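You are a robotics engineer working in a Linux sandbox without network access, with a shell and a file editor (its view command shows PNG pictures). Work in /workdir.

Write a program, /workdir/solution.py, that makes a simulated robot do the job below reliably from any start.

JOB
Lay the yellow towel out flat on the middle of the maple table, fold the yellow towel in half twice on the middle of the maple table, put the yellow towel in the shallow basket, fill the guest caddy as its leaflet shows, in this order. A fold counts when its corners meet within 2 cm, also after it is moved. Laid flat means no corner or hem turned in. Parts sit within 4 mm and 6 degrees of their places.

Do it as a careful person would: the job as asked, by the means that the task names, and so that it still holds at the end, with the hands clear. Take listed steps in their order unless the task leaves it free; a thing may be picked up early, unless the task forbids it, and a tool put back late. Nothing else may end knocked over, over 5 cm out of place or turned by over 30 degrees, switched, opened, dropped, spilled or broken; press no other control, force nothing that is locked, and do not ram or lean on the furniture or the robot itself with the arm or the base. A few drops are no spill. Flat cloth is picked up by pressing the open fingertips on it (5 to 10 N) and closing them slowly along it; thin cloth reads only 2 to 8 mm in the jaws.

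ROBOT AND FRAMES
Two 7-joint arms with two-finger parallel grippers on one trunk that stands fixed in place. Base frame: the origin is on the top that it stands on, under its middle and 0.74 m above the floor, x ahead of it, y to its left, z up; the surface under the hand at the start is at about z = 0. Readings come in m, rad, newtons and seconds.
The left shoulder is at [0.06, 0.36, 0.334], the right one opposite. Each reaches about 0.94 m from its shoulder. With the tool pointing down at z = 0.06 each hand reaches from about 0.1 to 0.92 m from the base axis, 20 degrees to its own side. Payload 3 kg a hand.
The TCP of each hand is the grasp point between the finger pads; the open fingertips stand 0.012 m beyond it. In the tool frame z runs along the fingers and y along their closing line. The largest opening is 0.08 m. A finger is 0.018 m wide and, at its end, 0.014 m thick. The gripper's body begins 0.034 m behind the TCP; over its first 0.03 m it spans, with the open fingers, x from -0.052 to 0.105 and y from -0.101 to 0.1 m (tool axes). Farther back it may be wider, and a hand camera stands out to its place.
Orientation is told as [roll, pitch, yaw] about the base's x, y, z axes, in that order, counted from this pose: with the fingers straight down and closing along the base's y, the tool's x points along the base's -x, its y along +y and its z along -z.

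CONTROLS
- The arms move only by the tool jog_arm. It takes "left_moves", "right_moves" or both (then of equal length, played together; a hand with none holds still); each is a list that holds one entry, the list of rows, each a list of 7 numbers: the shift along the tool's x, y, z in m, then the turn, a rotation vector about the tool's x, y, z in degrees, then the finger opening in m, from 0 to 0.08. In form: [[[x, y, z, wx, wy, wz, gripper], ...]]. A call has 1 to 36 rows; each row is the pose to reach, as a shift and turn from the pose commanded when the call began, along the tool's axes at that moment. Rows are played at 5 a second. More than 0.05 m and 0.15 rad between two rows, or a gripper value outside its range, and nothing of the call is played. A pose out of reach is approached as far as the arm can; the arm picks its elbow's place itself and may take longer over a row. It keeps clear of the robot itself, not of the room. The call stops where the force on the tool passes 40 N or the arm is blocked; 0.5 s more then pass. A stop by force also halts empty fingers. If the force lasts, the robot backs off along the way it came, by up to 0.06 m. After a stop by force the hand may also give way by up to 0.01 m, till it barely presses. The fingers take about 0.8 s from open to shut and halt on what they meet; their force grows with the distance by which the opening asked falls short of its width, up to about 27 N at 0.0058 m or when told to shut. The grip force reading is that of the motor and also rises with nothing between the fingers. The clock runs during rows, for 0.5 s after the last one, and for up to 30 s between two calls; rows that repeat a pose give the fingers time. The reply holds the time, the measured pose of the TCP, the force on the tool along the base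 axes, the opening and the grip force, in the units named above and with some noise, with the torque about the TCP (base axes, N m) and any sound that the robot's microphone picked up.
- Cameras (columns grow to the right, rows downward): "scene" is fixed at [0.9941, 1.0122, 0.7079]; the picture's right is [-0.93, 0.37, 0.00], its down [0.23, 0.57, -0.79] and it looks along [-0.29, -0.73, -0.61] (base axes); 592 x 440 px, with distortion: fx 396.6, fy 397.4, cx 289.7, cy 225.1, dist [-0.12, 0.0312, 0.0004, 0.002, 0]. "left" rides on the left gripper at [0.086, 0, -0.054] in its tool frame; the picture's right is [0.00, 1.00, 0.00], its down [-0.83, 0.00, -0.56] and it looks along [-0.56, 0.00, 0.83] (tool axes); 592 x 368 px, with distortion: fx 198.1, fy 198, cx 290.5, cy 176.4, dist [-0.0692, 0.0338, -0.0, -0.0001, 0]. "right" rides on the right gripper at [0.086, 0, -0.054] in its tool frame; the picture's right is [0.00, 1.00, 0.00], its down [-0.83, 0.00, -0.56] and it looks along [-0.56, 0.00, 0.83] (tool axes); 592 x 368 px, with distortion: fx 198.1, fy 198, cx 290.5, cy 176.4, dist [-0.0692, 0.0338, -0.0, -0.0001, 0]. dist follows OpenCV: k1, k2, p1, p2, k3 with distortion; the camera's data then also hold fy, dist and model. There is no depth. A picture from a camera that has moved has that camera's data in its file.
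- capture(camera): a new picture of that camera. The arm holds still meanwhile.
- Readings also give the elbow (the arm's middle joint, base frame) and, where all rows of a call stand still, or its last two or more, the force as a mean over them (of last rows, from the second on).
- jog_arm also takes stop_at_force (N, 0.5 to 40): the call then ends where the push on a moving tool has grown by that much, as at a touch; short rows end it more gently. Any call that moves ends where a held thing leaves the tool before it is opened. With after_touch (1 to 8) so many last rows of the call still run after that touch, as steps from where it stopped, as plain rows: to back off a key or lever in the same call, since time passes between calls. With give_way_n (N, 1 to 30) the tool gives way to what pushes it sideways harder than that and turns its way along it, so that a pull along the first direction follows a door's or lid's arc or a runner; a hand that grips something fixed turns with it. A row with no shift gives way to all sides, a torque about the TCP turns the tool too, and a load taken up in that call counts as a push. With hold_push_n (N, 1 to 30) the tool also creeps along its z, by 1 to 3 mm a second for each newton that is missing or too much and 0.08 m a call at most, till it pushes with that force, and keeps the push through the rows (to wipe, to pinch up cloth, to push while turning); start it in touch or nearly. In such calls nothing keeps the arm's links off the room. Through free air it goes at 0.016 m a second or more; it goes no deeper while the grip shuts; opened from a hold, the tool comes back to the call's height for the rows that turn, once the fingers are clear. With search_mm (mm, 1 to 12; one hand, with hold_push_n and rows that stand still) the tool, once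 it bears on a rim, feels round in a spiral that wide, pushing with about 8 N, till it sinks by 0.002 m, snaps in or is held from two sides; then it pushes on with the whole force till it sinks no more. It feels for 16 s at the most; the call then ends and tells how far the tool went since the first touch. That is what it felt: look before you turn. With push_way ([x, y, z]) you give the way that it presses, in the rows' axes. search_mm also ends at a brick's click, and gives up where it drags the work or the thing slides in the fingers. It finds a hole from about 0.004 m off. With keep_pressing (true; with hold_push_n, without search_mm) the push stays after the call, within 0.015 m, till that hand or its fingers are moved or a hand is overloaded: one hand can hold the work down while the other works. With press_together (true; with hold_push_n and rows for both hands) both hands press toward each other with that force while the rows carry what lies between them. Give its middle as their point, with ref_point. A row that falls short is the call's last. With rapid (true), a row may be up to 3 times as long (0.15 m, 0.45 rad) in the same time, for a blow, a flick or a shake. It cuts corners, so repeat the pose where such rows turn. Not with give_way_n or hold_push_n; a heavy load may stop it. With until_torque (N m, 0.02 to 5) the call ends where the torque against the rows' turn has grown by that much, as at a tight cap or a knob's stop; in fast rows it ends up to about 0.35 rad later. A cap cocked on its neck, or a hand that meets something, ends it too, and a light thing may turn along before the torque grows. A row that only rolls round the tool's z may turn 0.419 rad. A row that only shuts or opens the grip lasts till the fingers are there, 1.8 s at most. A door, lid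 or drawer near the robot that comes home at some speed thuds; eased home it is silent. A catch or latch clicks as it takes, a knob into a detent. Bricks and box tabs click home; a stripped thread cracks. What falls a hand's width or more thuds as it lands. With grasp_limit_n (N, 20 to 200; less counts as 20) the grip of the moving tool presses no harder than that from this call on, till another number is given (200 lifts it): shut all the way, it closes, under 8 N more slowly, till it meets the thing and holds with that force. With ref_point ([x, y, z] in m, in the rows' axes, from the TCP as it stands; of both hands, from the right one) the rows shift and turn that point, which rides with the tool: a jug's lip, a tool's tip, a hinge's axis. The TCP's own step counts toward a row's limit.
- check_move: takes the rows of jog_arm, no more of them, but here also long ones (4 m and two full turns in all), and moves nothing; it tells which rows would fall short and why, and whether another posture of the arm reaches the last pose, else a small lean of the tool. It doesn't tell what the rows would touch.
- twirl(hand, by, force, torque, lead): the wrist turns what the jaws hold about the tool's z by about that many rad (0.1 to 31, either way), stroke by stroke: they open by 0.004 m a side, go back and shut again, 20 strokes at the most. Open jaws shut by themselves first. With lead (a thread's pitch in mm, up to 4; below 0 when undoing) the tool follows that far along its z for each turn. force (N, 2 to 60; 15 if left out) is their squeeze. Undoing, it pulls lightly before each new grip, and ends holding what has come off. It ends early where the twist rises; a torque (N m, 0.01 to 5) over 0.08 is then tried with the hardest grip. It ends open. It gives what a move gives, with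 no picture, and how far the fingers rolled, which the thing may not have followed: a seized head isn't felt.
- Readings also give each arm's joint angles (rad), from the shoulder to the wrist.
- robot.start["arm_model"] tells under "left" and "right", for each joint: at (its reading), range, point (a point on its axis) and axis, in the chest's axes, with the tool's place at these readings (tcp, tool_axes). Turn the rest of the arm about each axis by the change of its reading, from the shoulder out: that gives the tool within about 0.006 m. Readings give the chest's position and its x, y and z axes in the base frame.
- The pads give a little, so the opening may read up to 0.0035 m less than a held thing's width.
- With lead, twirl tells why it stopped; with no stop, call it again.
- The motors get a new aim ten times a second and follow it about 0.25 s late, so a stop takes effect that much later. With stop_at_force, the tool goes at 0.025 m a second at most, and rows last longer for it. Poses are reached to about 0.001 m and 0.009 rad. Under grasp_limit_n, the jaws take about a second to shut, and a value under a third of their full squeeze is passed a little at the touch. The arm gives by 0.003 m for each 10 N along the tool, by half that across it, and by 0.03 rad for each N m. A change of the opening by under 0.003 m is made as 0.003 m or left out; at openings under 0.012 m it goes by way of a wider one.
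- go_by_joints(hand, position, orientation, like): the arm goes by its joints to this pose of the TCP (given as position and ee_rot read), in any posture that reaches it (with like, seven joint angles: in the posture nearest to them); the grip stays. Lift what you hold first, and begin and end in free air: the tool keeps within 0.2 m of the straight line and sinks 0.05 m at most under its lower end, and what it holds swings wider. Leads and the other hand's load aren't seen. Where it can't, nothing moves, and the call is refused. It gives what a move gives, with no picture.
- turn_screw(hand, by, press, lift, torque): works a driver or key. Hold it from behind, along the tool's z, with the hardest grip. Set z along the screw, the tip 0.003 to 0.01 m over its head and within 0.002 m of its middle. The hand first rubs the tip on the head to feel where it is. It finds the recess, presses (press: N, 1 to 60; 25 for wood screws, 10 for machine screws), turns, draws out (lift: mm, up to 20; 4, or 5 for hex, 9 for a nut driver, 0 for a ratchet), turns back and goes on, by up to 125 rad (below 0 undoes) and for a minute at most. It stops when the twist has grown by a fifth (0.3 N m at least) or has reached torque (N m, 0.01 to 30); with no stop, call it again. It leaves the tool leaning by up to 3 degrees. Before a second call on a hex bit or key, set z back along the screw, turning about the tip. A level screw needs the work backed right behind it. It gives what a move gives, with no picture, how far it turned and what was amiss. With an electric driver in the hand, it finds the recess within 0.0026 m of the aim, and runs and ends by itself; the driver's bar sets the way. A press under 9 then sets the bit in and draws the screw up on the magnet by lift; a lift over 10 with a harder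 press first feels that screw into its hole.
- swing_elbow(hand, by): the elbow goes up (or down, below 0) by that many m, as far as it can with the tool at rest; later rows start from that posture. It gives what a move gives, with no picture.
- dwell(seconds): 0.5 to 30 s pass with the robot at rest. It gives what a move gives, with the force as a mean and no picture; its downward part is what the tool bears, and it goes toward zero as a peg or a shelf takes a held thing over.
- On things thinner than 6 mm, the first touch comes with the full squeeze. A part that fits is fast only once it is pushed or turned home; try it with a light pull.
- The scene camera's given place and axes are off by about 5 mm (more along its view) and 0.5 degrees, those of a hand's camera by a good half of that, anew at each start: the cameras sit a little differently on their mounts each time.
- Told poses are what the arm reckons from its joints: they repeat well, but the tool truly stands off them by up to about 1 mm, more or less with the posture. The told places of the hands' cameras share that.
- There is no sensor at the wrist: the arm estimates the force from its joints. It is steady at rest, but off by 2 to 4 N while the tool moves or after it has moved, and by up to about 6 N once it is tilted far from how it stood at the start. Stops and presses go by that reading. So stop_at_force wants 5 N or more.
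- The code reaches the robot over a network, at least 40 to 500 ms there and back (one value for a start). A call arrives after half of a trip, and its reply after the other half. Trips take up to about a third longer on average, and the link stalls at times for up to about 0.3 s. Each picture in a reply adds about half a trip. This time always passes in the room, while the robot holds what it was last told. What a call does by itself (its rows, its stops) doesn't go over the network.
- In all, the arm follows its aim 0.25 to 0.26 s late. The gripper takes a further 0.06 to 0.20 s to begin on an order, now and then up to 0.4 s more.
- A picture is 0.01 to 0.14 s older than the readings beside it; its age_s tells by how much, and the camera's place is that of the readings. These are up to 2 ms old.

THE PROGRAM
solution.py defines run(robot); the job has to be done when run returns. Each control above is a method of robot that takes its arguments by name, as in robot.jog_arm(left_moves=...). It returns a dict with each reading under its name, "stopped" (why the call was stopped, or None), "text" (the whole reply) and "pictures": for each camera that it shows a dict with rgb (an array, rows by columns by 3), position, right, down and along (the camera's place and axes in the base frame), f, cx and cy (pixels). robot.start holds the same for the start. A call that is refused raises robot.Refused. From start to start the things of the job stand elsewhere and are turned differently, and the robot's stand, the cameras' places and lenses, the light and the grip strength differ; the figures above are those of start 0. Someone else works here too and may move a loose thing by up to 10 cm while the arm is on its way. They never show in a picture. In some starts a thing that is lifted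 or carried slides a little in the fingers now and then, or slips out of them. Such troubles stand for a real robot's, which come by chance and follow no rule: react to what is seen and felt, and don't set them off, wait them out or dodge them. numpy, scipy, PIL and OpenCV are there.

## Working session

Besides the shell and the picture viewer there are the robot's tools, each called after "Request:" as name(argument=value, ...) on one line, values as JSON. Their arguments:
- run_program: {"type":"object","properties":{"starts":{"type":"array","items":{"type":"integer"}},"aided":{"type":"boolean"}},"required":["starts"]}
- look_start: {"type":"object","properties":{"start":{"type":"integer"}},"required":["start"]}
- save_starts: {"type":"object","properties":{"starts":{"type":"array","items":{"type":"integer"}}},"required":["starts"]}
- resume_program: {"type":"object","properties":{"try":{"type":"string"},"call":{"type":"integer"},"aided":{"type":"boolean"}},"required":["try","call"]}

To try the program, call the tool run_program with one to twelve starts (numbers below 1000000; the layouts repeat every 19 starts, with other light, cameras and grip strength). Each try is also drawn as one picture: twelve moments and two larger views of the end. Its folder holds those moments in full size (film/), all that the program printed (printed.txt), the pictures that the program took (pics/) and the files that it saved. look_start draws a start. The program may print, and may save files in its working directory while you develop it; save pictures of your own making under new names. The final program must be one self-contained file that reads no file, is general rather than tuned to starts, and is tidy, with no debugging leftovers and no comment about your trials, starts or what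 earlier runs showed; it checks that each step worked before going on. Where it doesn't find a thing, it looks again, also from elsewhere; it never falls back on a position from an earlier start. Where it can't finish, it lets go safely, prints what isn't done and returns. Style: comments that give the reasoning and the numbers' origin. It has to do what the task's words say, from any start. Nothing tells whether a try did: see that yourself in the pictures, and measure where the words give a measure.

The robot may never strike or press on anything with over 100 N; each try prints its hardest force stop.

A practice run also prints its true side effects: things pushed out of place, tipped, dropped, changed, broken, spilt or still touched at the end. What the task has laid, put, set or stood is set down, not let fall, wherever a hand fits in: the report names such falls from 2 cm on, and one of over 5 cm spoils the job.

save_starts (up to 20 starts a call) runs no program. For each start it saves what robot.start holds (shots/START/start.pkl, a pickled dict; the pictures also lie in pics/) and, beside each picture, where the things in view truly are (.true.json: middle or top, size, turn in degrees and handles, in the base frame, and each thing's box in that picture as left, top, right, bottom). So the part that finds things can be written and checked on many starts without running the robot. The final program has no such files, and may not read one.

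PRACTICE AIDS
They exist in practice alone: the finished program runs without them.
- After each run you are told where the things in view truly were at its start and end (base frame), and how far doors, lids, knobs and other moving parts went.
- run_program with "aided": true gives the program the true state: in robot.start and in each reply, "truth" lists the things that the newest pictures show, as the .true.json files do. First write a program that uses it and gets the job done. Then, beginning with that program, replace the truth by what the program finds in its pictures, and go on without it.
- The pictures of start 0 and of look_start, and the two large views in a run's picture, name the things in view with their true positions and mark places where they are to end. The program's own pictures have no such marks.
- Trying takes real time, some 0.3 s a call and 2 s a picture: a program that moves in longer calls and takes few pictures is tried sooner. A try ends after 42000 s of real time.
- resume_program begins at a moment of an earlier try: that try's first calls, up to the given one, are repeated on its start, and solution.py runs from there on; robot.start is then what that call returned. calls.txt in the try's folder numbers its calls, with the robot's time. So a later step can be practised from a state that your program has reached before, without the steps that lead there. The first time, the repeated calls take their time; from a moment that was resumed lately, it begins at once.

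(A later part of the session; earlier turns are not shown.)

```bash
cd /workdir; cat src/4_room.py src/6_caddy.py
```

```text
# ------------------------------------------------------------------------------ making room

# A wall that the fingers straddle to slide a thing: its middle and the hand's yaw in the
# thing's frame, the TCP's height and the wall's thickness.
Handle = namedtuple("Handle", "xy yaw z thickness")
BASKET_HANDLES = [Handle(np.array([x, y]), 0, 0.038, 0.013)
                  for x in (0, -0.05, 0.05) for y in (-0.1115, 0.1115)]
CADDY_HANDLE = Handle(np.array([-0.0045, -0.027]), 90, 0.02, 0.029)  # between dish and cup
STRADDLE = 0.046


def between(start, goal, bulge=(0, 0, 0)):
    """A smooth way from one pose of a thing to another; halfway it is off by bulge."""
    t = np.linspace(0, 1, 17)[:, None]
    ends = [np.r_[box.middle, box.angle] for box in (start, goal)]
    states = ends[0] + t * (ends[1] - ends[0]) + 4 * t * (1 - t) * np.array(bulge)
    return [Box(state[:2], state[2], start.half) for state in states]


def stands_at(box, goal):
    return np.linalg.norm(box.middle - goal.middle) < 0.02 and abs(nearest(box.angle - goal.angle, 0)) < 7


class Room:
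    """Where things stand.  The gap between basket and caddy is narrower than the towel is
    long, so the basket is slid back for a while, and the caddy aside if need be."""

    def __init__(self, robot):
        self.robot = robot
        self.homes = {}  # where things stood before the robot first moved them
        robot.travel({RIGHT: parked(RIGHT)})
        heap = search(robot, LEFT, find_outline, "towel", (0.48, 0.2), 0.45)
        self.y_mid = (heap[:, 1].min() + heap[:, 1].max()) / 2 - 0.01  # it was dropped in the middle
        self.basket = self.see_basket((0.51, self.y_mid + 0.26))
        self.edge = find_front_edge(robot.look(LEFT)) + 0.004  # the bevel makes it read short
        robot.travel({LEFT: overhead((0.43, self.y_mid + 0.42), 0.42, 0, 24)})
        base = robot.arm[LEFT].shoulder[:2] + 0.09 * circle(24)
        self.fixed = np.vstack([find_tub(robot.look(LEFT)), base])
        self.tray = search(robot, RIGHT, find_tray, "tray", (0.48, self.y_mid - 0.32), 0.42)
        self.caddy = self.see_caddy()
        note('room', self.y_mid, self.edge, self.basket[:2], self.tray[:2], self.caddy[:2], self.fixed[:-24].min(0), self.fixed[:-24].max(0))  #DBG

    def see_basket(self, xy):
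        return search(self.robot, LEFT, find_basket, "basket", (max(xy[0] - 0.03, 0.36), xy[1]), 0.45, 22 if xy[0] < 0.4 else 15)

    def see_caddy(self):
        return search(self.robot, RIGHT, lambda picture: find_caddy(picture, RECESSED), "caddy",
                      (0.5, self.y_mid - 0.32), 0.42)

    def parking_places(self):
        """The basket's poses across the table, turned either way, as far back as there is room."""
        boxes = [Box(np.array([x, self.y_mid + dy]), 90.0, self.basket.half)
                 for x in np.arange(0.221, 0.4, 0.005) for dy in np.arange(0.34, 0.19, -0.02)]
        box = next((box for box in boxes if box.gap(self.fixed).min() > 0.012), None)
        if box is None:
            raise Trouble("there is no place for the basket to wait")
        return [box._replace(angle=nearest(90, self.basket.angle + turn, 180)) for turn in (-45, 45)]

    def plan(self, goals, cloth):
        """The way and the handle that keep basket and fingers clearest of fixed things and,
        counting less, of the cloth.  Close to its base the arm would fold up."""
        shoulder, options = self.robot.arm[LEFT].shoulder[:2], []
        bulges = product(np.arange(-0.09, 0.1, 0.03), np.arange(-0.06, 0.07, 0.03), range(-40, 41, 20))
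        for goal, bulge in product(goals, bulges):
            path = between(self.basket, goal, bulge)
            hard, soft = (np.minimum([box.gap(points).min() for box in path], 0.015) for points in (self.fixed, cloth))
            merit = 3 * hard.min() + hard.mean() + soft.mean() - np.abs(bulge) @ [0.01, 0.01, 2e-5]
            options.append((merit, path))
        choices = []
        for (merit, path), handle in product(sorted(options, key=lambda o: -o[0])[:120], BASKET_HANDLES):
            spots = np.array([box.place(handle.xy) for box in path])
            outer = [box.place(handle.xy * [1, 1.25]) for box in (path[0], path[-1])]
            finger = min(np.linalg.norm(np.vstack([self.fixed, cloth]) - spot, axis=1).min() for spot in outer)
            folded = max(0.34 - np.linalg.norm(spots - shoulder, axis=1).min(), 0)
            choices.append((merit + min(finger, 0.03) - folded - 0.05 * abs(handle.xy[0]), path, handle))
        return max(choices, key=lambda c: c[0])[1:]

    def slide(self, name, path, handle):
        """The left hand slides a thing along the table, so that it cannot fall.  Returns the
        pose of the path to which it got."""
        robot, half = self.robot, path[len(path) // 2]
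        yaw = nearest(half.angle + handle.yaw, robot.mid_yaw(LEFT, half.place(handle.xy)), 180) - half.angle
        poses = [Pose(at(box.place(handle.xy), handle.z), pointing(box.angle + yaw)) for box in path]
        robot.travel({RIGHT: parked(RIGHT)})
        robot.travel({LEFT: Pose(at(poses[0].point, 0.16), poses[0].axes, STRADDLE)})
        try:
            robot.go(LEFT, Pose(poses[0].point + UP * 0.03), step=0.03)
            if robot.go(LEFT, poses[0], step=0.005, stop_at_force=10):
                raise Trouble(f"a finger landed on the {name}")
            robot.go(LEFT, Pose(None, None, 0.0), rest=3)
            note('slide grip', robot.width(LEFT), robot.force(LEFT))  #DBG
            if abs(robot.width(LEFT) - handle.thickness) > 0.007:
                raise Trouble(f"the fingers missed the wall of the {name}")
            self.homes.setdefault(name, path[0])
            robot.go(LEFT, *poses[1:], step=0.025)
        except Trouble as trouble:
            tell(trouble)
        robot.go(LEFT, Pose(None, None, STRADDLE), rest=2)
        robot.go(LEFT, Pose(at(robot.point(LEFT), 0.16)))
        return min(path, key=lambda box: np.linalg.norm(box.place(handle.xy) - robot.point(LEFT)[:2]))

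    def find_basket_again(self):
        """Both ends of the basket look alike, so its angle is carried on from look to look."""
        seen = self.see_basket(self.basket.middle)
        self.basket = seen._replace(angle=nearest(seen.angle, self.basket.angle, 180))
        return self.basket

    def shift_basket(self, goals, cloth):
        """Looks and slides until the basket stands at one of these poses."""
        for _ in range(5):
            self.find_basket_again()
            note('basket now', self.basket[:2], goals[0][:2], self.robot.now['time'])  #DBG
            if any(stands_at(self.basket, goal) for goal in goals):
                return
            self.basket = self.slide("basket", *self.plan(goals, cloth))
        raise Trouble("the basket cannot be slid to its place")

    def shift_caddy(self, choose_goal):
        """Likewise for the caddy, whose goal may depend on where it is found."""
        for _ in range(5):
            self.robot.travel({LEFT: parked(LEFT)})
            self.caddy = self.see_caddy()
            goal = choose_goal(self.caddy)
            note('caddy now', self.caddy[:2], goal[:2])  #DBG
            if stands_at(self.caddy, goal):
                return
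            goal = goal._replace(angle=nearest(goal.angle, self.caddy.angle))
            self.slide("caddy", between(self.caddy, goal)[::4], CADDY_HANDLE)
        raise Trouble("the caddy cannot be slid to its place")

    def clear(self):
        """Makes room for the towel.  The right hand works no farther left than y = 0.16,
        so the caddy has to end well short of that."""
        def out_of_the_way(caddy):
            reach = caddy.corners()[:, 1].max()
            return caddy._replace(middle=caddy.middle - [0, reach - 0.05]) if reach > 0.085 else caddy
        heap = search(self.robot, LEFT, find_outline, "towel", (0.52, self.y_mid), 0.4)
        self.shift_basket(self.parking_places(), heap[::5])
        if not stands_at(self.caddy, out_of_the_way(self.caddy)):
            self.shift_caddy(out_of_the_way)

    def return_basket(self, cloth):
        if "basket" in self.homes:
            self.shift_basket([self.homes["basket"]], cloth)

    def return_caddy(self):
        if "caddy" in self.homes:
            self.shift_caddy(lambda _: self.homes["caddy"])

    def clearance(self, points):
        """How far these points stay from the table, the basket, the caddy, the tray and the
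        bottles in its back row."""
        back = self.tray.middle - 0.039 * way(nearest(self.tray.angle + 90, 0, 180))
        things = ((self.basket, BASKET_RIM), (self.caddy, CADDY_TOP), (self.tray, 0.026),
                  (Box(back, self.tray.angle, np.array([0.095, 0.017])), 0.084))
        return min(np.maximum(box.gap(points[:, :2]), points[:, 2] - top).min() for box, top in things)

# ------------------------------------------------------------------------------ the caddy

CARRY = 0.1  # a carried part's foot passes over the bottles, whose caps reach to 0.084


def aside(point, axes):
    """The TCP's place, level with a point, from which the camera looks most steeply down on
    what stands below that point without losing it over the picture's top edge."""
    return point - (0.06 + 0.15 * axes[2, 0]) * at(unit(axes[:2, 0]), 0)


class Filling:
    """Brings the parts from the tray into the caddy, one hand doing all."""

    def __init__(self, robot, y_mid):
        self.robot, self.y_mid, self.hand = robot, y_mid, RIGHT
        self.caddy, self.tray, self.places, self.seated = None, None, {}, []

    def empty(self):
        return [part for part in RECESSED if part not in self.seated]

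    def view(self, point, axes, grip=None):
        self.robot.travel({self.hand: Pose(point, axes, grip)})
        return self.robot.look(self.hand)

    def orbit(self, xy, height, yaws):
        """Pictures of a place from several sides.  Yaws are counted towards the other arm,
        the way in which the wrist turns farthest."""
        side, pictures = 1 if self.hand == RIGHT else -1, []
        for yaw in sorted(yaws, reverse=self.robot.axes(self.hand)[1, 1] < 0):
            pictures.append(self.view(*self.robot.reach(self.hand, at(xy, height), side * yaw, WIDE)))
        return pictures

    def survey(self, finder, name):
        return search(self.robot, self.hand, finder, name, (0.48, self.y_mid - 0.32), 0.42, 10)

    def prepare(self):
        """Finds the caddy, gives the job to the nearer hand, and measures how that hand's
        camera sits on its mount: the recesses must come out alike from all sides."""
        self.caddy = self.survey(lambda picture: find_caddy(picture, self.empty()), "caddy")
        self.hand = LEFT if self.caddy.middle[1] > 0 else RIGHT
        self.robot.travel({other(self.hand): parked(other(self.hand))})
        middle = self.caddy.middle
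        pictures = self.orbit(middle - [0.09, 0], 0.21, [0]) + self.orbit(middle, 0.15, [0, 90, 180])
        caddy = find_caddy(pictures[-1], self.empty()) or self.caddy
        self.caddy, share, mount = fit_caddy(pictures, caddy, self.empty(), np.zeros(6))
        note('calibrated', self.hand, self.caddy.middle, self.caddy.angle, share, mount * 1000)  #DBG
        if share < 0.6:
            raise Trouble("the caddy's recesses are not where its outline puts them")
        self.robot.mount[self.hand] = mount

    def take_stock(self, wanted):
        """Finds the parts that are still to be brought: on the tray, and if the wanted one
        is not there, on the table and the caddy, where it may have slipped or been moved."""
        self.tray, self.places = self.survey(find_tray, "tray"), {}
        for middle, span, feet in ((self.tray.middle, 0.13, [TRAY_FLOOR]),
                                   (self.caddy.middle, 0.13, [0.003, CADDY_TOP]),
                                   (self.tray.middle + [0.04, 0.13], 0.15, [0.0]),
                                   (self.tray.middle + [0.04, -0.13], 0.15, [0.0])):
            pictures = self.orbit(middle, 0.19, [0, 180])
            for part, foot in product(PARTS, feet):
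                if part not in self.seated and part not in self.places:
                    place = find_part(pictures, part, middle, span, foot)
                    if place is not None:
                        self.places[part] = place
            if wanted in self.places:
                return
        raise Trouble(f"the {wanted.name} does not stand anywhere in sight")

    def seat(self, part):
        return at(self.caddy.place(part.seat[:2]), part.seat[2])

    def room(self, part, foot, axes):
        """How far the hand stays from other things when it holds a part at this place."""
        point, arm = foot + UP * part.hold, self.robot.arm[self.hand]
        if not all(0.245 < arm.stretch(p, axes) < 0.695 for p in (point, aside(point + UP * CARRY, axes))):
            return -1.0
        points = point + hand_underside(2 * part.radius + 0.014) @ axes.T
        standing = {**self.places, **{p: self.seat(p) for p in self.seated if p is not DISH}}
        gaps = [np.maximum(np.linalg.norm(points[:, :2] - place[:2], axis=1) - p.radius,
                           points[:, 2] - place[2] - p.height).min()
                for p, place in standing.items() if p is not part]
        # The leaflet stands behind the tray and leans back by 3 in 4.
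        leaflet = self.tray.corners()[:, 0].min() - 0.015
        return min(gaps + [0.8 * (points[:, 0] + 0.75 * points[:, 2] - leaflet).min(), 0.008])

    def choose_grip(self, part):
        """Tool axes for taking and for seating a part.  It is round, so the two yaws are
        free; the tilt must be the same.  Room counts first, then little turning."""
        spots, options = (self.places[part], self.seat(part)), []
        now = bearing(self.robot.axes(self.hand)[:, 1]) - 90
        for tilt in (0, -12, 12):
            rooms = [{yaw: self.room(part, spot, pointing(yaw, tilt))
                      for yaw in self.robot.yaws(self.hand, spot)} for spot in spots]
            for (take, a), (put, b) in product(rooms[0].items(), rooms[1].items()):
                effort = 20 * abs(tilt) + abs(put - take) + abs(nearest(now, take) - take)
                options.append((min(a, b) + 0.2 * (a + b) - 1e-5 * effort, take, put, tilt, a, b))
        _, take, put, tilt, *rooms = max(options)
        note(part.name, 'grip', take, put, tilt, np.array(rooms) * 1000)  #DBG
        if min(rooms) < -0.002:
            raise Trouble(f"there is no room for the hand round the {part.name}")
        return pointing(take, tilt), pointing(put, tilt)

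    def lower(self, point, axes):
        """Across at the present height, then straight down, the last bit slowly."""
        robot, hand = self.robot, self.hand
        robot.go(hand, Pose(at(point, robot.point(hand)[2]), axes), Pose(point + UP * 0.01),
                 Pose(point + UP * 0.003), Pose(point), step=0.025)

    def rise(self, height=CARRY + 0.025):
        point = self.robot.point(self.hand)
        if point[2] < height:
            self.robot.go(self.hand, Pose(at(point, height)), step=0.03)

    def holds(self, part):
        return (self.robot.grip[self.hand] == 0
                and -0.005 < self.robot.width(self.hand) - 2 * part.radius < 0.003)

    def measure(self, part, place, axes):
        """A part's place from two sides of the spot over it, ending right above it."""
        above = at(place, CARRY + 0.025)
        pictures = [self.view(aside(above + UP * 0.02, axes), axes, 2 * part.radius + 0.014),
                    self.view(above, axes)]
        found, share = fit_rim(pictures, place, part.rim)
        note('  measured', share, (found - place) * 1000)  #DBG
        if share < 0.4:
            raise Trouble(f"the {part.name} does not stand where it should")
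        return found

    def take(self, part, axes):
        """Grips a part and returns where its foot is in the tool frame."""
        robot, hand = self.robot, self.hand
        place = self.places[part] = self.measure(part, self.places[part], axes)
        self.lower(place + UP * part.hold, axes)
        robot.go(hand, Pose(None, None, 0.0), rest=3, grasp_limit_n=20)
        if not self.holds(part):
            raise Trouble(f"the fingers did not close on the {part.name}")
        foot = (place - robot.point(hand)) @ robot.axes(hand) * [1, 0, 1]  # the jaws centre it in y
        self.rise(CARRY + part.hold)
        return foot

    def sight_seat(self, part, axes):
        """With the part in the hand, measures where its seat is now."""
        for _ in range(3):
            seat = self.seat(part)
            picture = self.view(aside(at(seat, CARRY + part.hold), axes), axes)
            _, share, _ = fit_caddy([picture], self.caddy, self.empty())
            rim = DISH.rim if part is SOAP else Rim(0.01, RED, ((part.radius + PLAY, 1),))
            found, own_share = fit_rim([picture], at(seat, DISH.seat[2]), rim)
            note('  seat', share, own_share, (found - seat)[:2] * 1000)  #DBG
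            if share > 0.3 and own_share > 0.4:
                self.caddy = self.caddy._replace(middle=self.caddy.middle + (found - seat)[:2])
                return self.seat(part)
            self.find_caddy_again()
        raise Trouble(f"the seat of the {part.name} cannot be made out")

    def find_caddy_again(self):
        angles = self.caddy.angle + np.arange(-42, 43, 6)
        self.caddy = self.survey(lambda picture: find_caddy(picture, self.empty(), angles), "caddy")

    def set_down(self, point, axes, stir=0.0):
        """Feels down to 3 mm below a point and returns how far above it the tool ended.
        Aim and grip are together about as uncertain as the play in a recess, so the tool may
        stir in a small circle while the foot passes the rim, 10 mm over the floor."""
        self.lower(point + UP * 0.013, axes)
        spiral = [point + at(stir * way(60 * row), 0.012 - 0.0004 * row) for row in range(18 if stir else 0)]
        self.robot.go(self.hand, *(Pose(p, axes) for p in spiral + [point + UP * 0.004, point - UP * 0.003]),
                      step=0.0025, stop_at_force=10)
        note('  down', (self.robot.point(self.hand) - point) * 1000, self.robot.force(self.hand))  #DBG
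        return self.robot.point(self.hand)[2] - point[2]

    def let_go(self, part):
        self.robot.go(self.hand, Pose(None, None, 2 * part.radius + 0.014), rest=2)
        self.rise()

    def bring(self, part):
        if part not in self.places:
            self.take_stock(part)
        take, put = self.choose_grip(part)
        foot = self.take(part, take)
        try:
            seat = self.sight_seat(part, put)
            short = self.set_down(seat - put @ foot, put, 0.0 if part is SOAP else 0.002)
            if short > 0.0025 or not self.holds(part):
                raise Trouble(f"the {part.name} did not go down into its seat")
        except Trouble:
            # It caught on the rim or slid in the fingers.  On its old spot it stands level
            # again, ready for a fresh grip.
            if self.holds(part):
                self.rise(CARRY + part.hold)
                self.robot.travel({self.hand: Pose(at(self.places[part], CARRY + part.hold), take)})
                self.set_down(self.places[part] - take @ foot, take)
            raise
        self.let_go(part)
        del self.places[part]
        off = self.measure(part, seat, put) - seat
        truth(self.robot, part, 'seated')  #DBG
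        if np.linalg.norm(off[:2]) > 0.005 or abs(off[2]) > 0.003:  # stirring shifts the caddy by 2 mm
            raise Trouble(f"the {part.name} does not sit in its place")
        self.seated.append(part)

    def run(self):
        persist(self.prepare, self.rise)
        for part in PARTS:
            def recover(part=part):
                truth(self.robot, part, 'trouble')  #DBG
                self.let_go(part)
                self.places = {}
            persist(lambda part=part: self.bring(part), recover, 6)
```

```bash
cd /workdir; cat src/2_vision.py; cat build.py; cat dev/dbg.py; ls dev; ls runs | tail -30
```

```text
# ------------------------------------------------------------------------------ pictures

CLEAR_ROWS = 226  # below this row a hand's camera sees its own fingers


class Picture:
    """A hand camera's picture, with its pose corrected by the measured mounting error."""

    def __init__(self, data, mount):
        self.data, self.rgb = data, data["rgb"]
        told = np.column_stack([data["right"], data["down"], data["along"]])
        self.eye = np.array(data["position"]) + told @ mount[:3]
        self.axes = told @ Rotation.from_rotvec(mount[3:]).as_matrix()
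        self.matrix = np.array([[data["f"], 0, data["cx"]], [0, data["fy"], data["cy"]], [0, 0, 1]])
        self.smooth = self.tint = None

    def project(self, points):
        local = (points - self.eye) @ self.axes
        x, y = (local[..., i] / np.maximum(local[..., 2], 1e-3) for i in (0, 1))
        k1, k2, p1, p2, k3 = self.data["dist"]
        r2 = np.minimum(x * x + y * y, 6.0)
        k = 1 + r2 * (k1 + r2 * (k2 + r2 * k3))
        bent = np.stack([x * k + 2 * p1 * x * y + p2 * (r2 + 2 * x * x),
                         y * k + 2 * p2 * x * y + p1 * (r2 + 2 * y * y)], axis=-1)
        return bent * self.matrix.diagonal()[:2] + self.matrix[:2, 2]

    def rays(self, pixels):
        flat = cv2.undistortPointsIter(np.reshape(pixels, (-1, 1, 2)).astype(float), self.matrix,
                                       np.array(self.data["dist"], float), None, None, (3, 30, 1e-6))
        return at(flat[:, 0], 1) @ self.axes.T

    def on_plane(self, pixels, z):
        rays = self.rays(pixels)
        return self.eye[:2] + rays[:, :2] * (z - self.eye[2]) / np.minimum(rays[:, 2:], -0.1)

    def clear(self, pixels):
        return ((pixels > 2) & (pixels < [self.rgb.shape[1] - 3, CLEAR_ROWS])).all(axis=-1)

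    def read(self, image, points):
        """The image's values at a 2D array of points, and which of them are in view."""
        pixels = self.project(points).astype(np.float32)
        values = cv2.remap(image, pixels[..., 0], pixels[..., 1], cv2.INTER_LINEAR,
                           borderMode=cv2.BORDER_REPLICATE)
        return values, self.clear(pixels)

    def colours(self):
        if self.smooth is None:
            self.smooth = cv2.GaussianBlur(self.rgb.astype(np.float32), (0, 0), 0.7)
        return self.smooth

    def tints(self):
        """log(R/G), log(B/G) and log G, less those of the maple table.  This takes out
        the exposure and the colour cast, and most of the shadows."""
        if self.tint is None:
            red, green, blue = cv2.split(np.log(self.colours() + 8))
            tint = cv2.merge([red - green, blue - green, green])
            some = tint[:CLEAR_ROWS:3, ::3].reshape(-1, 3)
            wood = some[(np.abs(some[:, :2] - [0.37, -0.42]) < 0.22).all(axis=1)]
            self.tint = tint - np.float32(np.median(wood, 0) if len(wood) > 200 else [0.33, -0.41, 4.5])
        return self.tint


# Colours as ranges of the first two tints.
HUES = {"green": ((-3.0, -0.5), (-1.5, 0.15)), "orange": ((0.22, 0.9), (-1.5, -0.05)),
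        "pink": ((0.05, 0.5), (0.28, 0.65)), "purple": ((-0.1, 0.6), (0.7, 3.0)),
        "blue": ((-3.0, -0.48), (0.38, 3.0)), "white": ((-0.42, -0.13), (0.1, 0.5))}


def hue(picture, name):
    (a0, a1), (b0, b1) = HUES[name]
    return np.float32(cv2.inRange(picture.tints(), (a0, b0, -9), (a1, b1, 9)) > 0)


class Sheet:
    """A map of the table round a point; rows run along x and columns along y."""

    def __init__(self, middle, half, cell):
        self.cell = cell
        self.xy = middle[:2] + self.offsets(*half)

    def offsets(self, half_x, half_y):
        x, y = (np.arange(-round(h / self.cell), round(h / self.cell) + 1) for h in (half_x, half_y))
        return np.stack(np.meshgrid(x, y, indexing="ij"), axis=-1) * self.cell

    def draw(self, picture, image, z):
        values, seen = picture.read(image, at(self.xy, z))
        return values * seen.reshape(seen.shape + (1,) * (values.ndim - 2))

    def peak(self, scores):
        cell = np.unravel_index(np.argmax(scores), scores.shape)
        return float(scores[cell]), self.xy[cell]

    def find_box(self, half, angles, score):
        """The best pose of a rectangular thing.  score gets the map's offsets in the
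        thing's frame, to build its stencils from, and returns a map of merits."""
        offsets = self.offsets(*[np.hypot(*half) + 0.025] * 2)

        def best(trials):
            return max(((*self.peak(score(offsets @ spin(a))), a) for a in trials), key=lambda t: t[0])
        merit, middle, angle = best(best(angles)[2] + np.arange(-4, 5))
        return merit, Box(middle, float(angle), np.array(half))


def mean_under(values, stencil):
    """For every cell, the mean of a map under a stencil that is centred there."""
    weights = np.float32(stencil) / max(np.count_nonzero(stencil), 1)
    return cv2.filter2D(np.float32(values), -1, weights, borderType=cv2.BORDER_CONSTANT)


def band(distance, low, high):
    return (distance > low) & (distance <= high)


def find_front_edge(picture):
    """x of the table's front edge: the line along y across which the brightness jumps at
    most places."""
    sheet = Sheet(np.array([0.75, picture.eye[1]]), (0.15, 0.35), 0.002)
    light, seen = picture.read(picture.tints(), at(sheet.xy, 0))
    jump = np.abs(ndimage.gaussian_filter1d(light, 1.2, axis=0, order=1)).sum(axis=-1) * seen
    return float(sheet.xy[np.argmax(np.percentile(jump, 35, axis=1)), 0, 0])


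BASKET_HALF, BASKET_FLOOR, BASKET_RIM = (0.153, 0.118), 0.008, 0.046


def find_basket(picture):
    """Wicker is the only thing here with a strong fine pattern in the colours of wood.  Its
    braided rim, 13 mm wide, looks like the table, but the walls within it are dark."""
    tints = picture.tints()
    light = np.ascontiguousarray(tints[..., 2])
    wood = (np.abs(tints[..., 0]) < 0.2) & (tints[..., 1] < 0.15)
    rough = np.minimum(np.abs(light - cv2.medianBlur(light, 5)) / 0.05, 1) * wood
    dark = np.clip(cv2.GaussianBlur(light, (0, 0), 5) - light, -0.2, 0.2) / 0.2 * wood
    sheet = Sheet(picture.eye + [0.03, 0, 0], (0.33, 0.35), 0.003)
    rough, dark = (sheet.draw(picture, np.float32(image), BASKET_RIM - 0.004) for image in (rough, dark))

    def score(local):
        gap = beyond_box(local, BASKET_HALF) + 0.013
        return (mean_under(rough, band(gap, -0.025, 0)) - mean_under(rough, band(gap, 0.01, 0.03))
                + mean_under(dark, band(gap, -0.01, 0)) - mean_under(dark, band(gap, 0, 0.01)))
    merit, basket = sheet.find_box(BASKET_HALF, range(-45, 135, 6), score)
    note('basket merit %.2f' % merit, basket.middle, basket.angle)  #DBG
    return basket if merit > 1.05 else None  # a basket in full view has 1.3 or more


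def find_tray(picture):
    """The grey tray with what stands on it: a rectangle that is not the colour of wood."""
    tints, half = picture.tints(), (0.11, 0.075)
    sheet = Sheet(picture.eye, (0.25, 0.35), 0.004)
    grey = sheet.draw(picture, np.float32((tints[..., 1] > 0.15) & (tints[..., 2] < 0.1)), 0.012)
    grey -= sheet.draw(picture, np.float32(tints[..., 1] > 0.8), 0.012)

    def score(local):
        gap = beyond_box(local, half)
        return mean_under(grey, gap < 0) - mean_under(np.abs(grey), band(gap, 0.004, 0.024))
    merit, tray = sheet.find_box(half, range(0, 180, 6), score)
    note('tray merit %.2f' % merit)  #DBG
    return tray if merit > 0.25 else None


def find_tub(picture):
    """Points of the blue tub that stands beyond the basket."""
    sheet = Sheet(picture.eye + [0, 0.25, 0], (0.4, 0.3), 0.008)
    blue = ndimage.binary_opening(sheet.draw(picture, hue(picture, "blue"), 0.03) > 0.5, iterations=2)
    return sheet.xy[blue & ~ndimage.binary_erosion(blue)]


# ------------------------------------------------------------------------------ round things

RED, GREEN, BLUE = range(3)
# A level circle, this high over a thing's foot.  Each of its edges has a radius and is
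# brighter outside (+1) or inside (-1) in the channel that shows it best.
Rim = namedtuple("Rim", "height channel edges")
# hold is the TCP's height over the foot: enough for the fingertips to stay above the seat.
Part = namedtuple("Part", "name hue radius height hold seat rim")
CAP = Rim(0.078, BLUE, ((0.01, -1),))
# In the order of the leaflet, each with the seat that it shows, in the caddy's frame.
PARTS = (
    Part("shampoo", "green", 0.015, 0.078, 0.052, (-0.076, 0.033, 0.005), CAP),
    Part("body wash", "orange", 0.015, 0.078, 0.052, (-0.030, 0.033, 0.005), CAP),
    Part("lotion", "pink", 0.015, 0.078, 0.052, (0.016, 0.033, 0.005), CAP),
    Part("candle", "purple", 0.021, 0.043, 0.037, (0.069, 0.032, 0.005),
         Rim(0.0428, GREEN, ((0.0184, -1),))),
    Part("dish", "blue", 0.028, 0.022, 0.026, (-0.048, -0.026, 0.005),
         Rim(0.0207, BLUE, ((0.0247, 1), (0.028, -1)))),
    Part("soap", "white", 0.0205, 0.022, 0.0235, (-0.048, -0.026, 0.019),
         Rim(0.0205, RED, ((0.0201, -1),))),
    Part("cup", "white", 0.025, 0.070, 0.052, (0.036, -0.028, 0.005),
         Rim(0.0707, BLUE, ((0.0218, 1),))))
CANDLE, DISH, SOAP = PARTS[3:6]
RECESSED = tuple(part for part in PARTS if part is not SOAP)  # the soap's seat is the dish
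CADDY_HALF, CADDY_TOP, TRAY_FLOOR = (0.1, 0.062), 0.015, 0.004
PLAY = 0.0008  # a recess is this much wider in radius than its part
SPOKES = 48


def rim_pixels(picture, middle, radius, sign, reach, channel):
    """Where a level circle's edge crosses each of its spokes, searched within reach."""
    steps = np.arange(-reach, reach, 0.0001)
    points = at(middle[:2] + circle(SPOKES)[:, None] * (radius + steps)[:, None], middle[2])
    colours, seen = picture.read(picture.colours(), points)
    slope = sign * ndimage.gaussian_filter1d(colours[..., channel], 4, axis=1, order=1)
    crests = (slope == ndimage.maximum_filter1d(slope, 7, axis=1)) & seen
    crests[:, :2] = crests[:, -2:] = False
    merit = slope * crests * (1 - 0.5 * (steps / reach) ** 2)
    good = merit.max(axis=1) > 0.12  # grey levels in 0.1 mm; grain stays below this
    return picture.project(points[np.arange(SPOKES), merit.argmax(axis=1)][good])


def robust_fit(misses, start, scale):
    return optimize.least_squares(misses, start, loss="cauchy", f_scale=scale, x_scale=0.001).x


def fit_rim(pictures, foot, rim):
    """The foot under a rim, refined, and the share of spokes that agree with it.  From one
    picture the height stays as given, from several it is measured."""
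    middle, free = foot + UP * rim.height, 3 if len(pictures) > 1 else 2
    for reach in (0.004, 0.0025, 0.0015):
        found = [(p, radius, rim_pixels(p, middle, radius, sign, reach, rim.channel))
                 for p in pictures for radius, sign in rim.edges]
        found = [f for f in found if len(f[2]) > 8]
        if len({id(f[0]) for f in found}) < free - 1:
            return foot, 0.0

        def misses(guess):
            x, y, z = *guess, *middle[free:]
            return np.concatenate([np.linalg.norm(p.on_plane(pixels, z) - [x, y], axis=1) - radius
                                   for p, radius, pixels in found])
        middle[:free] = robust_fit(misses, middle[:free], reach / 5)
    agree = np.count_nonzero(np.abs(misses(middle[:free])) < 0.0006)
    return middle - UP * rim.height, agree / (SPOKES * len(pictures) * len(rim.edges))


def fit_caddy(pictures, caddy, parts, mount=None):
    """The caddy's pose from the rims of these parts' recesses, the share of spokes that
    agree, and the camera's mounting error, which is solved for if a start for it is given."""
    state = np.r_[caddy.middle, np.radians(caddy.angle), () if mount is None else mount]

    def unpack(state):
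        views = pictures if mount is None else [Picture(p.data, state[3:]) for p in pictures]
        return Box(state[:2], np.degrees(state[2]), caddy.half), views
    for reach in (0.008, 0.004, 0.002):
        box, views = unpack(state)
        found = [np.vstack([np.column_stack([pixels, np.tile([*part.seat[:2], part.radius + PLAY], (len(pixels), 1))])
                            for part in parts for pixels in
                            [rim_pixels(view, at(box.place(part.seat[:2]), CADDY_TOP), part.radius + PLAY, 1, reach, RED)]])
                 for view in views]
        if min(map(len, found)) < 12:
            return caddy, 0.0, mount

        def misses(state):
            box, views = unpack(state)
            return np.concatenate([
                np.linalg.norm(v.on_plane(f[:, :2], CADDY_TOP) - box.place(f[:, 2:4]), axis=1) - f[:, 4]
                for v, f in zip(views, found)] + [0.05 * state[3:]])
        state = robust_fit(misses, state, reach / 6)
    share = np.count_nonzero(np.abs(misses(state)) < 0.0007) / SPOKES / len(parts) / len(pictures)
    return unpack(state)[0], share, state[3:]


def find_caddy(picture, empty, angles=range(-180, 180, 6)):
    """The caddy by its bamboo, which is lighter and yellower than the table, and by the dark
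    rims and coloured floors of the recesses that are still empty."""
    sheet = Sheet(picture.eye + [0.1, 0, 0], (0.22, 0.3), 0.003)
    tints = sheet.draw(picture, picture.tints(), CADDY_TOP)
    bamboo = np.clip(-tints[..., 1] * 5, -1, 1) * (np.abs(tints[..., 1]) < 0.4)
    light = np.clip(tints[..., 2] - cv2.GaussianBlur(tints[..., 2], (0, 0), 4), -0.2, 0.2) / 0.2
    floors = {part: sheet.draw(picture, hue(picture, part.hue), 0.009) for part in empty if part.rim is CAP}

    def score(local):
        gap = beyond_box(local, CADDY_HALF)
        rims = {p: np.linalg.norm(local - p.seat[:2], axis=-1) - p.radius - PLAY for p in RECESSED}
        merit = (mean_under(bamboo, (gap < 0) & (np.min(list(rims.values()), axis=0) > 0))
                 - mean_under(bamboo, band(gap, 0, 0.02))) / 2
        if empty:
            rim = np.min([rims[p] for p in empty], axis=0)
            merit += mean_under(light, band(rim, 0, 0.005)) - mean_under(light, band(rim, -0.005, 0))
        return merit + sum(mean_under(floor, rims[p] < -0.003) for p, floor in floors.items()) / 3
    merit, caddy = sheet.find_box(CADDY_HALF, angles, score)
    note('caddy merit %.2f' % merit)  #DBG
    return caddy if merit > 0.3 else None


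def find_part(pictures, part, around, span, foot=TRAY_FLOOR):
    """Where a part's foot stands, or None.  All pictures must show a circle of its size at
    its height, and its colour on the body below."""
    sheet, rim = Sheet(around, (span, span), 0.002), part.rim
    offsets = sheet.offsets(0.044, 0.044)
    radii = np.linalg.norm(offsets, axis=-1)
    rounds, tinted = [], []
    for picture in pictures:
        light = sheet.draw(picture, np.log(picture.colours()[..., rim.channel] + 20), foot + rim.height)
        slopes = [ndimage.gaussian_filter1d(light, 0.7, axis=axis, order=1) for axis in (0, 1)]
        strength = np.hypot(*slopes) + 0.03
        ring = sum(sign * (np.abs(radii - r) < 0.0015) / r for r, sign in rim.edges)[..., None] * offsets
        rounds.append(sum(mean_under(slopes[i] / strength, ring[..., i]) for i in (0, 1)))
        body = sheet.draw(picture, hue(picture, part.hue), foot + 0.68 * part.height)
        tinted.append(mean_under(body, radii < part.radius + 0.002))
    enough = 0.08 if part is CANDLE else 0.25  # from above, a candle shows little of its glass
    colour = np.minimum(np.mean(tinted, 0) / enough, 1)
    merit, xy = sheet.peak((np.mean(rounds, 0) + np.min(rounds, 0)) / 2 * colour * (colour > 0.5))
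    place, share = fit_rim(pictures, at(xy, foot), rim)
    note(part.name, 'merit %.2f share %.2f foot %.4f' % (merit, share, place[2]))  #DBG
    return place if merit > 0.15 and share > 0.45 and abs(place[2] - foot) < 0.008 else None


# ------------------------------------------------------------------------------ cloth

TOWEL_HALF = np.array([0.208, 0.136])
LAYER = 0.0065  # what each layer of the towel adds to the height
STEP = 0.002  # between the points of an outline


def yellowness(picture):
    """About 0 on wood, 0.65 on the towel and 0.35 in its deepest shadows."""
    tints = picture.tints()
    return -(tints[..., 0] + tints[..., 1]) * (tints[..., 0] > -0.45)


def towel_mask(picture):
    yellow = yellowness(picture)
    patches, count = ndimage.label(yellow > 0.31)
    sizes = np.bincount(patches[yellow > 0.48], minlength=count + 1)
    return ndimage.binary_fill_holes(patches == sizes.argmax()) if sizes.max() > 150 else None


def find_outline(picture, z=0.005):
    """The towel's outline on a level plane, as points in counter-clockwise order."""
    mask = towel_mask(picture)
    if mask is None:
        return None
    fine = cv2.resize(cv2.GaussianBlur(np.float32(mask), (0, 0), 0.7), None, fx=3, fy=3) > 0.5
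    contour = max(cv2.findContours(np.uint8(fine), cv2.RETR_EXTERNAL, cv2.CHAIN_APPROX_NONE)[0], key=len)
    points = ndimage.gaussian_filter1d(picture.on_plane((contour[:, 0] - 1) / 3, z), 2, axis=0, mode="wrap")
    points = np.vstack([points, points[0]])[::1 if cv2.contourArea(np.float32(points), True) > 0 else -1]
    run = np.r_[0, np.cumsum(np.linalg.norm(np.diff(points, axis=0), axis=1))]
    return np.column_stack([np.interp(np.arange(0, run[-1], STEP), run, c) for c in points.T])


def share_open(outline):
    """How much of the towel's area the outline encloses."""
    return cv2.contourArea(np.float32(outline)) / (4 * TOWEL_HALF.prod())


def depth_in(outline, points):
    contour = np.float32(outline * 1000)
    return np.array([cv2.pointPolygonTest(contour, tuple(p * 1000), True) for p in points]) / 1000


# sides: the directions in which the outline leaves the point, forwards and backwards.
# flaw is 0 for a right angle between straight sides and below 1 for a likely true corner.
Tip = namedtuple("Tip", "xy sides flaw")


def find_tips(outline):
    def opening(steps):
        back, ahead = (np.roll(outline, s, axis=0) - outline for s in (steps, -steps))
        return (bearing(back.T) - bearing(ahead.T)) % 360
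    angles, tips = (opening(6) + opening(12)) / 2, []
    for i in np.flatnonzero((angles == ndimage.minimum_filter1d(angles, 15, mode="wrap")) & (angles < 140)):
        legs = [outline[(i + s * np.arange(3, 21)) % len(outline)] for s in (1, -1)]
        sides = [unit(leg[-4:].mean(axis=0) - leg[:4].mean(axis=0)) for leg in legs]
        bend = max(np.abs((leg - leg.mean(axis=0)) @ [-s[1], s[0]]).max() for leg, s in zip(legs, sides))
        tips.append(Tip(outline[i], sides, abs(np.degrees(np.arccos(sides[0] @ sides[1])) - 88) / 30 + bend / 0.005))
    return tips


def trace_hem(picture, tip, side):
    """Follows the hem that leaves a corner, along the outline and on over other cloth, where
    it throws a thin shadow.  Returns its points and how clear it is, from 0 to 1."""
    along, across = tip.sides[side], way(bearing(tip.sides[side]) + (-90 if side else 90))
    s, t = np.arange(0, 0.44, 0.004), np.arange(-0.15, 0.15, 0.001)
    points = tip.xy + s[:, None, None] * along + t[:, None] * across
    cloth = picture.read(np.float32(towel_mask(picture)), at(points, LAYER))[0]
    light = ndimage.gaussian_filter1d(picture.read(picture.tints(), at(points, LAYER))[0][..., 2], 1, axis=0)

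    def beside(values, steps):
        return np.roll(values, -steps, axis=-1)
    shadow = (np.minimum(beside(light, 4), beside(light, -5)) - light) * beside(cloth, 4)
    signs = np.maximum(beside(cloth, 3) - beside(cloth, -3), np.clip(shadow / 0.06, 0, 1))
    total, moves = [-np.abs(t) * 1000], []
    for row in signs[1:]:
        options = np.array([beside(total[-1], k) - 0.1 * k * k for k in range(-2, 3)])
        moves.append(options.argmax(axis=0) - 2)
        total.append(options.max(axis=0) + row - 0.4)
    end, lane = np.unravel_index(np.argmax(total), signs.shape)
    lanes = [lane]
    for move in moves[:end][::-1]:
        lanes.insert(0, (lanes[0] + move[lanes[0]]) % len(t))
    return points[np.arange(end + 1), lanes], signs[np.arange(end + 1), lanes].mean()


def fit_cloth(outline):
    """The rectangle that fits an outline, with its long side first, and the largest distance
    of the outline from it or of its corners from the outline."""
    middle, size, angle = cv2.minAreaRect(np.float32(outline))
    if size[0] < size[1]:
        size, angle = size[::-1], angle + 90

    start = np.r_[middle, np.radians(angle), np.divide(size, 2)]

    def unpack(state):
        return Box(state[:2], nearest(np.degrees(state[2]), 90, 180), state[3:])
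    box = unpack(robust_fit(lambda state: np.r_[unpack(state).gap(outline), 0.1 * (state - start)], start, 0.003))
    return box, max(np.abs(box.gap(outline)).max(), -depth_in(outline, box.corners()).min())
"""python3 build.py final | python3 build.py dev/m_xxx.py (development main)"""
import sys,glob,re
parts=[open(f).read() for f in sorted(glob.glob('/workdir/src/*.py'))]
s='\n'.join(parts)
if sys.argv[1]=='final':
    s=''.join(l for l in s.splitlines(True) if not l.rstrip().endswith('#DBG'))
else:
    s+=open('/workdir/dev/dbg.py').read()
    if sys.argv[1]!='debug': s+='\n\n'+open('/workdir/'+sys.argv[1]).read()
compile(s,'solution.py','exec')
open('/workdir/solution.py','w').write(s)
import symtable,builtins,ast
top=symtable.symtable(s,'s','exec'); known={x.get_name() for x in top.get_symbols() if x.is_assigned() or x.is_imported() or x.is_namespace()}|set(dir(builtins))
used=set()
def walk(t):
    for x in t.get_symbols():
        if x.is_referenced() and (x.is_global() or t is top):
            used.add(x.get_name())
            if x.get_name() not in known: print('UNDEFINED',x.get_name(),'in',t.get_name())
    for c in t.get_children(): walk(c)
walk(top)
tree=ast.parse(s); attrs={n.attr for n in ast.walk(tree) if isinstance(n,ast.Attribute)}
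defs={n.name for c in ast.walk(tree) if isinstance(c,ast.ClassDef) for n in c.body if isinstance(n,ast.FunctionDef)}
stored={n.attr for n in ast.walk(tree) if isinstance(n,ast.Attribute) and isinstance(n.ctx,ast.Store)}
for n in ast.walk(tree):
    if isinstance(n,ast.Attribute) and isinstance(n.value,ast.Name) and n.value.id in('self','robot') and n.attr not in defs|stored|{'middle','angle','half','start'}: print('UNKNOWN attr',n.attr,n.lineno)
if sys.argv[1]=='final': print('unused',known-used-set(dir(builtins))-{'run'},{d for d in defs-attrs if not d.startswith('__')})
print(len(s.splitlines()),'lines')


# ---- debugging helpers (development builds only)
import time as _time
_T0=_time.time()
np.set_printoptions(precision=3, suppress=True, linewidth=200)
def _f(a):
    if isinstance(a,float): return '%.4g'%a
    if isinstance(a,np.ndarray): return str(a.round(1 if np.abs(a).max()>2 else 3).tolist()).replace(' ','')
    return str(a)
_LOG=[]
def note(*a):
    with open('log.txt','a') as f: f.write(' '.join(map(_f,a))+'\n')
def say(*a):
    note(*a); print(*map(_f,a),flush=True)
_N={'shampoo':'mini shampoo','body wash':'mini body wash','lotion':'mini lotion','candle':'votive candle','dish':'round guest dish','soap':'round guest soap','cup':'guest cup'}
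def things(robot,cam='scene'):
    if 'truth' not in robot.link.start: return {}
    t=robot.link.capture(camera=cam)['truth']; t=t['things'] if isinstance(t,dict) else t
    return {x['name']:x for x in t}
def truth(robot,part,tag):
    for h in HANDS:
        if robot.point(h)[2]<0.2:
            t=things(robot,h).get(_N[part.name])
            if t: note('  T',tag,'t=%.0f'%robot.now['time'],(np.array(t['centre'])-robot.point(h))*1000,t['centre'],t['foot_top_z'],t['tilt'])
def true_y(link):
    t=link.start['truth']; t=t['things'] if isinstance(t,dict) else t
    return [x for x in t if x['name']=='middle of the maple table'][0]['top'][1]
def report(robot,tag,outline=None):
    t=None
    if 'truth' in robot.link.start: t=things(robot,'scene').get('yellow towel') or things(robot,LEFT).get('yellow towel')
    extra=''
    if outline is not None:
        b,fl=fit_cloth(outline); extra='a%.2f %.0fx%.0f@%.0f,%.0f,%.0f f%.0f'%(share_open(outline),*(b.half*2000),*(b.middle*1000),b.angle,fl*1000)
    note(tag,'t=%.0f/%.0f'%(robot.now['time'],_time.time()-_T0),extra,*( [str((np.array(t['own_corners'])*1000).round().astype(int).tolist()).replace(' ',''),t['lies_open'],_gap(t)] if t else []))
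def _gap(t):
    C=np.array(t['own_corners'])*1000; c=C[:,:2]; d=np.linalg.norm(c[:,None]-c,axis=-1)
    if d.max()<90:
        return 'GAP4 %.0f'%d.max()
    pairs=min(((0,1),(2,3)),((0,3),(1,2)),key=lambda p:max(d[p[0]],d[p[1]]))
    if max(d[p] for p in pairs)<70:
        return 'GAP2 '+' '.join(str((C[max(p,key=lambda i:C[i,2])]-C[min(p,key=lambda i:C[i,2])])[:2].round().astype(int).tolist()).replace(' ','') for p in pairs)
    return ''
Robot.force=lambda self,hand: np.array(self.now[hand+"_contact_force"])
class _TimeUp(Exception): pass
_call=Robot.call
def _capped(self,control,**k):
    if self.now['time']>_CAP: raise _TimeUp
    return _call(self,control,**k)
Robot.call=_capped; _CAP=750; _run=run
def run(link):
    try: _run(link)
    except _TimeUp: say('TIME UP')
E.pkl
M.pkl
base0.py
cl0.py
col.py
d1.py
dbg.py
e1.py
e10.py
e11.py
e12.py
e13.py
e14.py
e15.py
e16.py
e17.py
e18.py
e19.py
e2.py
e20.py
e21.py
e22.py
e23.py
e24.py
e25.py
e26.py
e27.py
e3.py
e4.py
e5.py
e6.py
e7.py
e8.py
e9.py
fit0.py
fit1.py
kin0.py
lay2.py
layouts.py
m_caddy.py
m_f2_head.txt
m_fold.py
m_jam.py
m_room.py
m_spread.py
m_stow.py
m_stow_head.txt
m_x.py
mock.py
mont.py
ortho.py
ortho2.py
src_047
src_057
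src_058
src_059
sv.py
t1.py
t10.py
t11.py
t12.py
t13.py
t14.py
t15.py
t16.py
t2.py
t20.py
t21.py
t22.py
t23.py
t24.py
t25.py
t26.py
t27.py
t28.py
t29.py
t3.py
t4.py
t5.py
t6.py
t7.py
t8.py
t9.py
util.py
v1.py
vis0.py
x.sh
x1.sh
059_start501
059_start502
059_start503
059_start504
059_start505
059_start506
059_start507
059_start508
059_start509
059_start510
059_start511
060_start415
061_start415
062_start415
063_start415
064_start415
065_start415
066_start415
067_start600
067_start601
067_start602
067_start603
067_start604
067_start605
067_start606
067_start607
067_start608
067_start609
067_start610
067_start611
```

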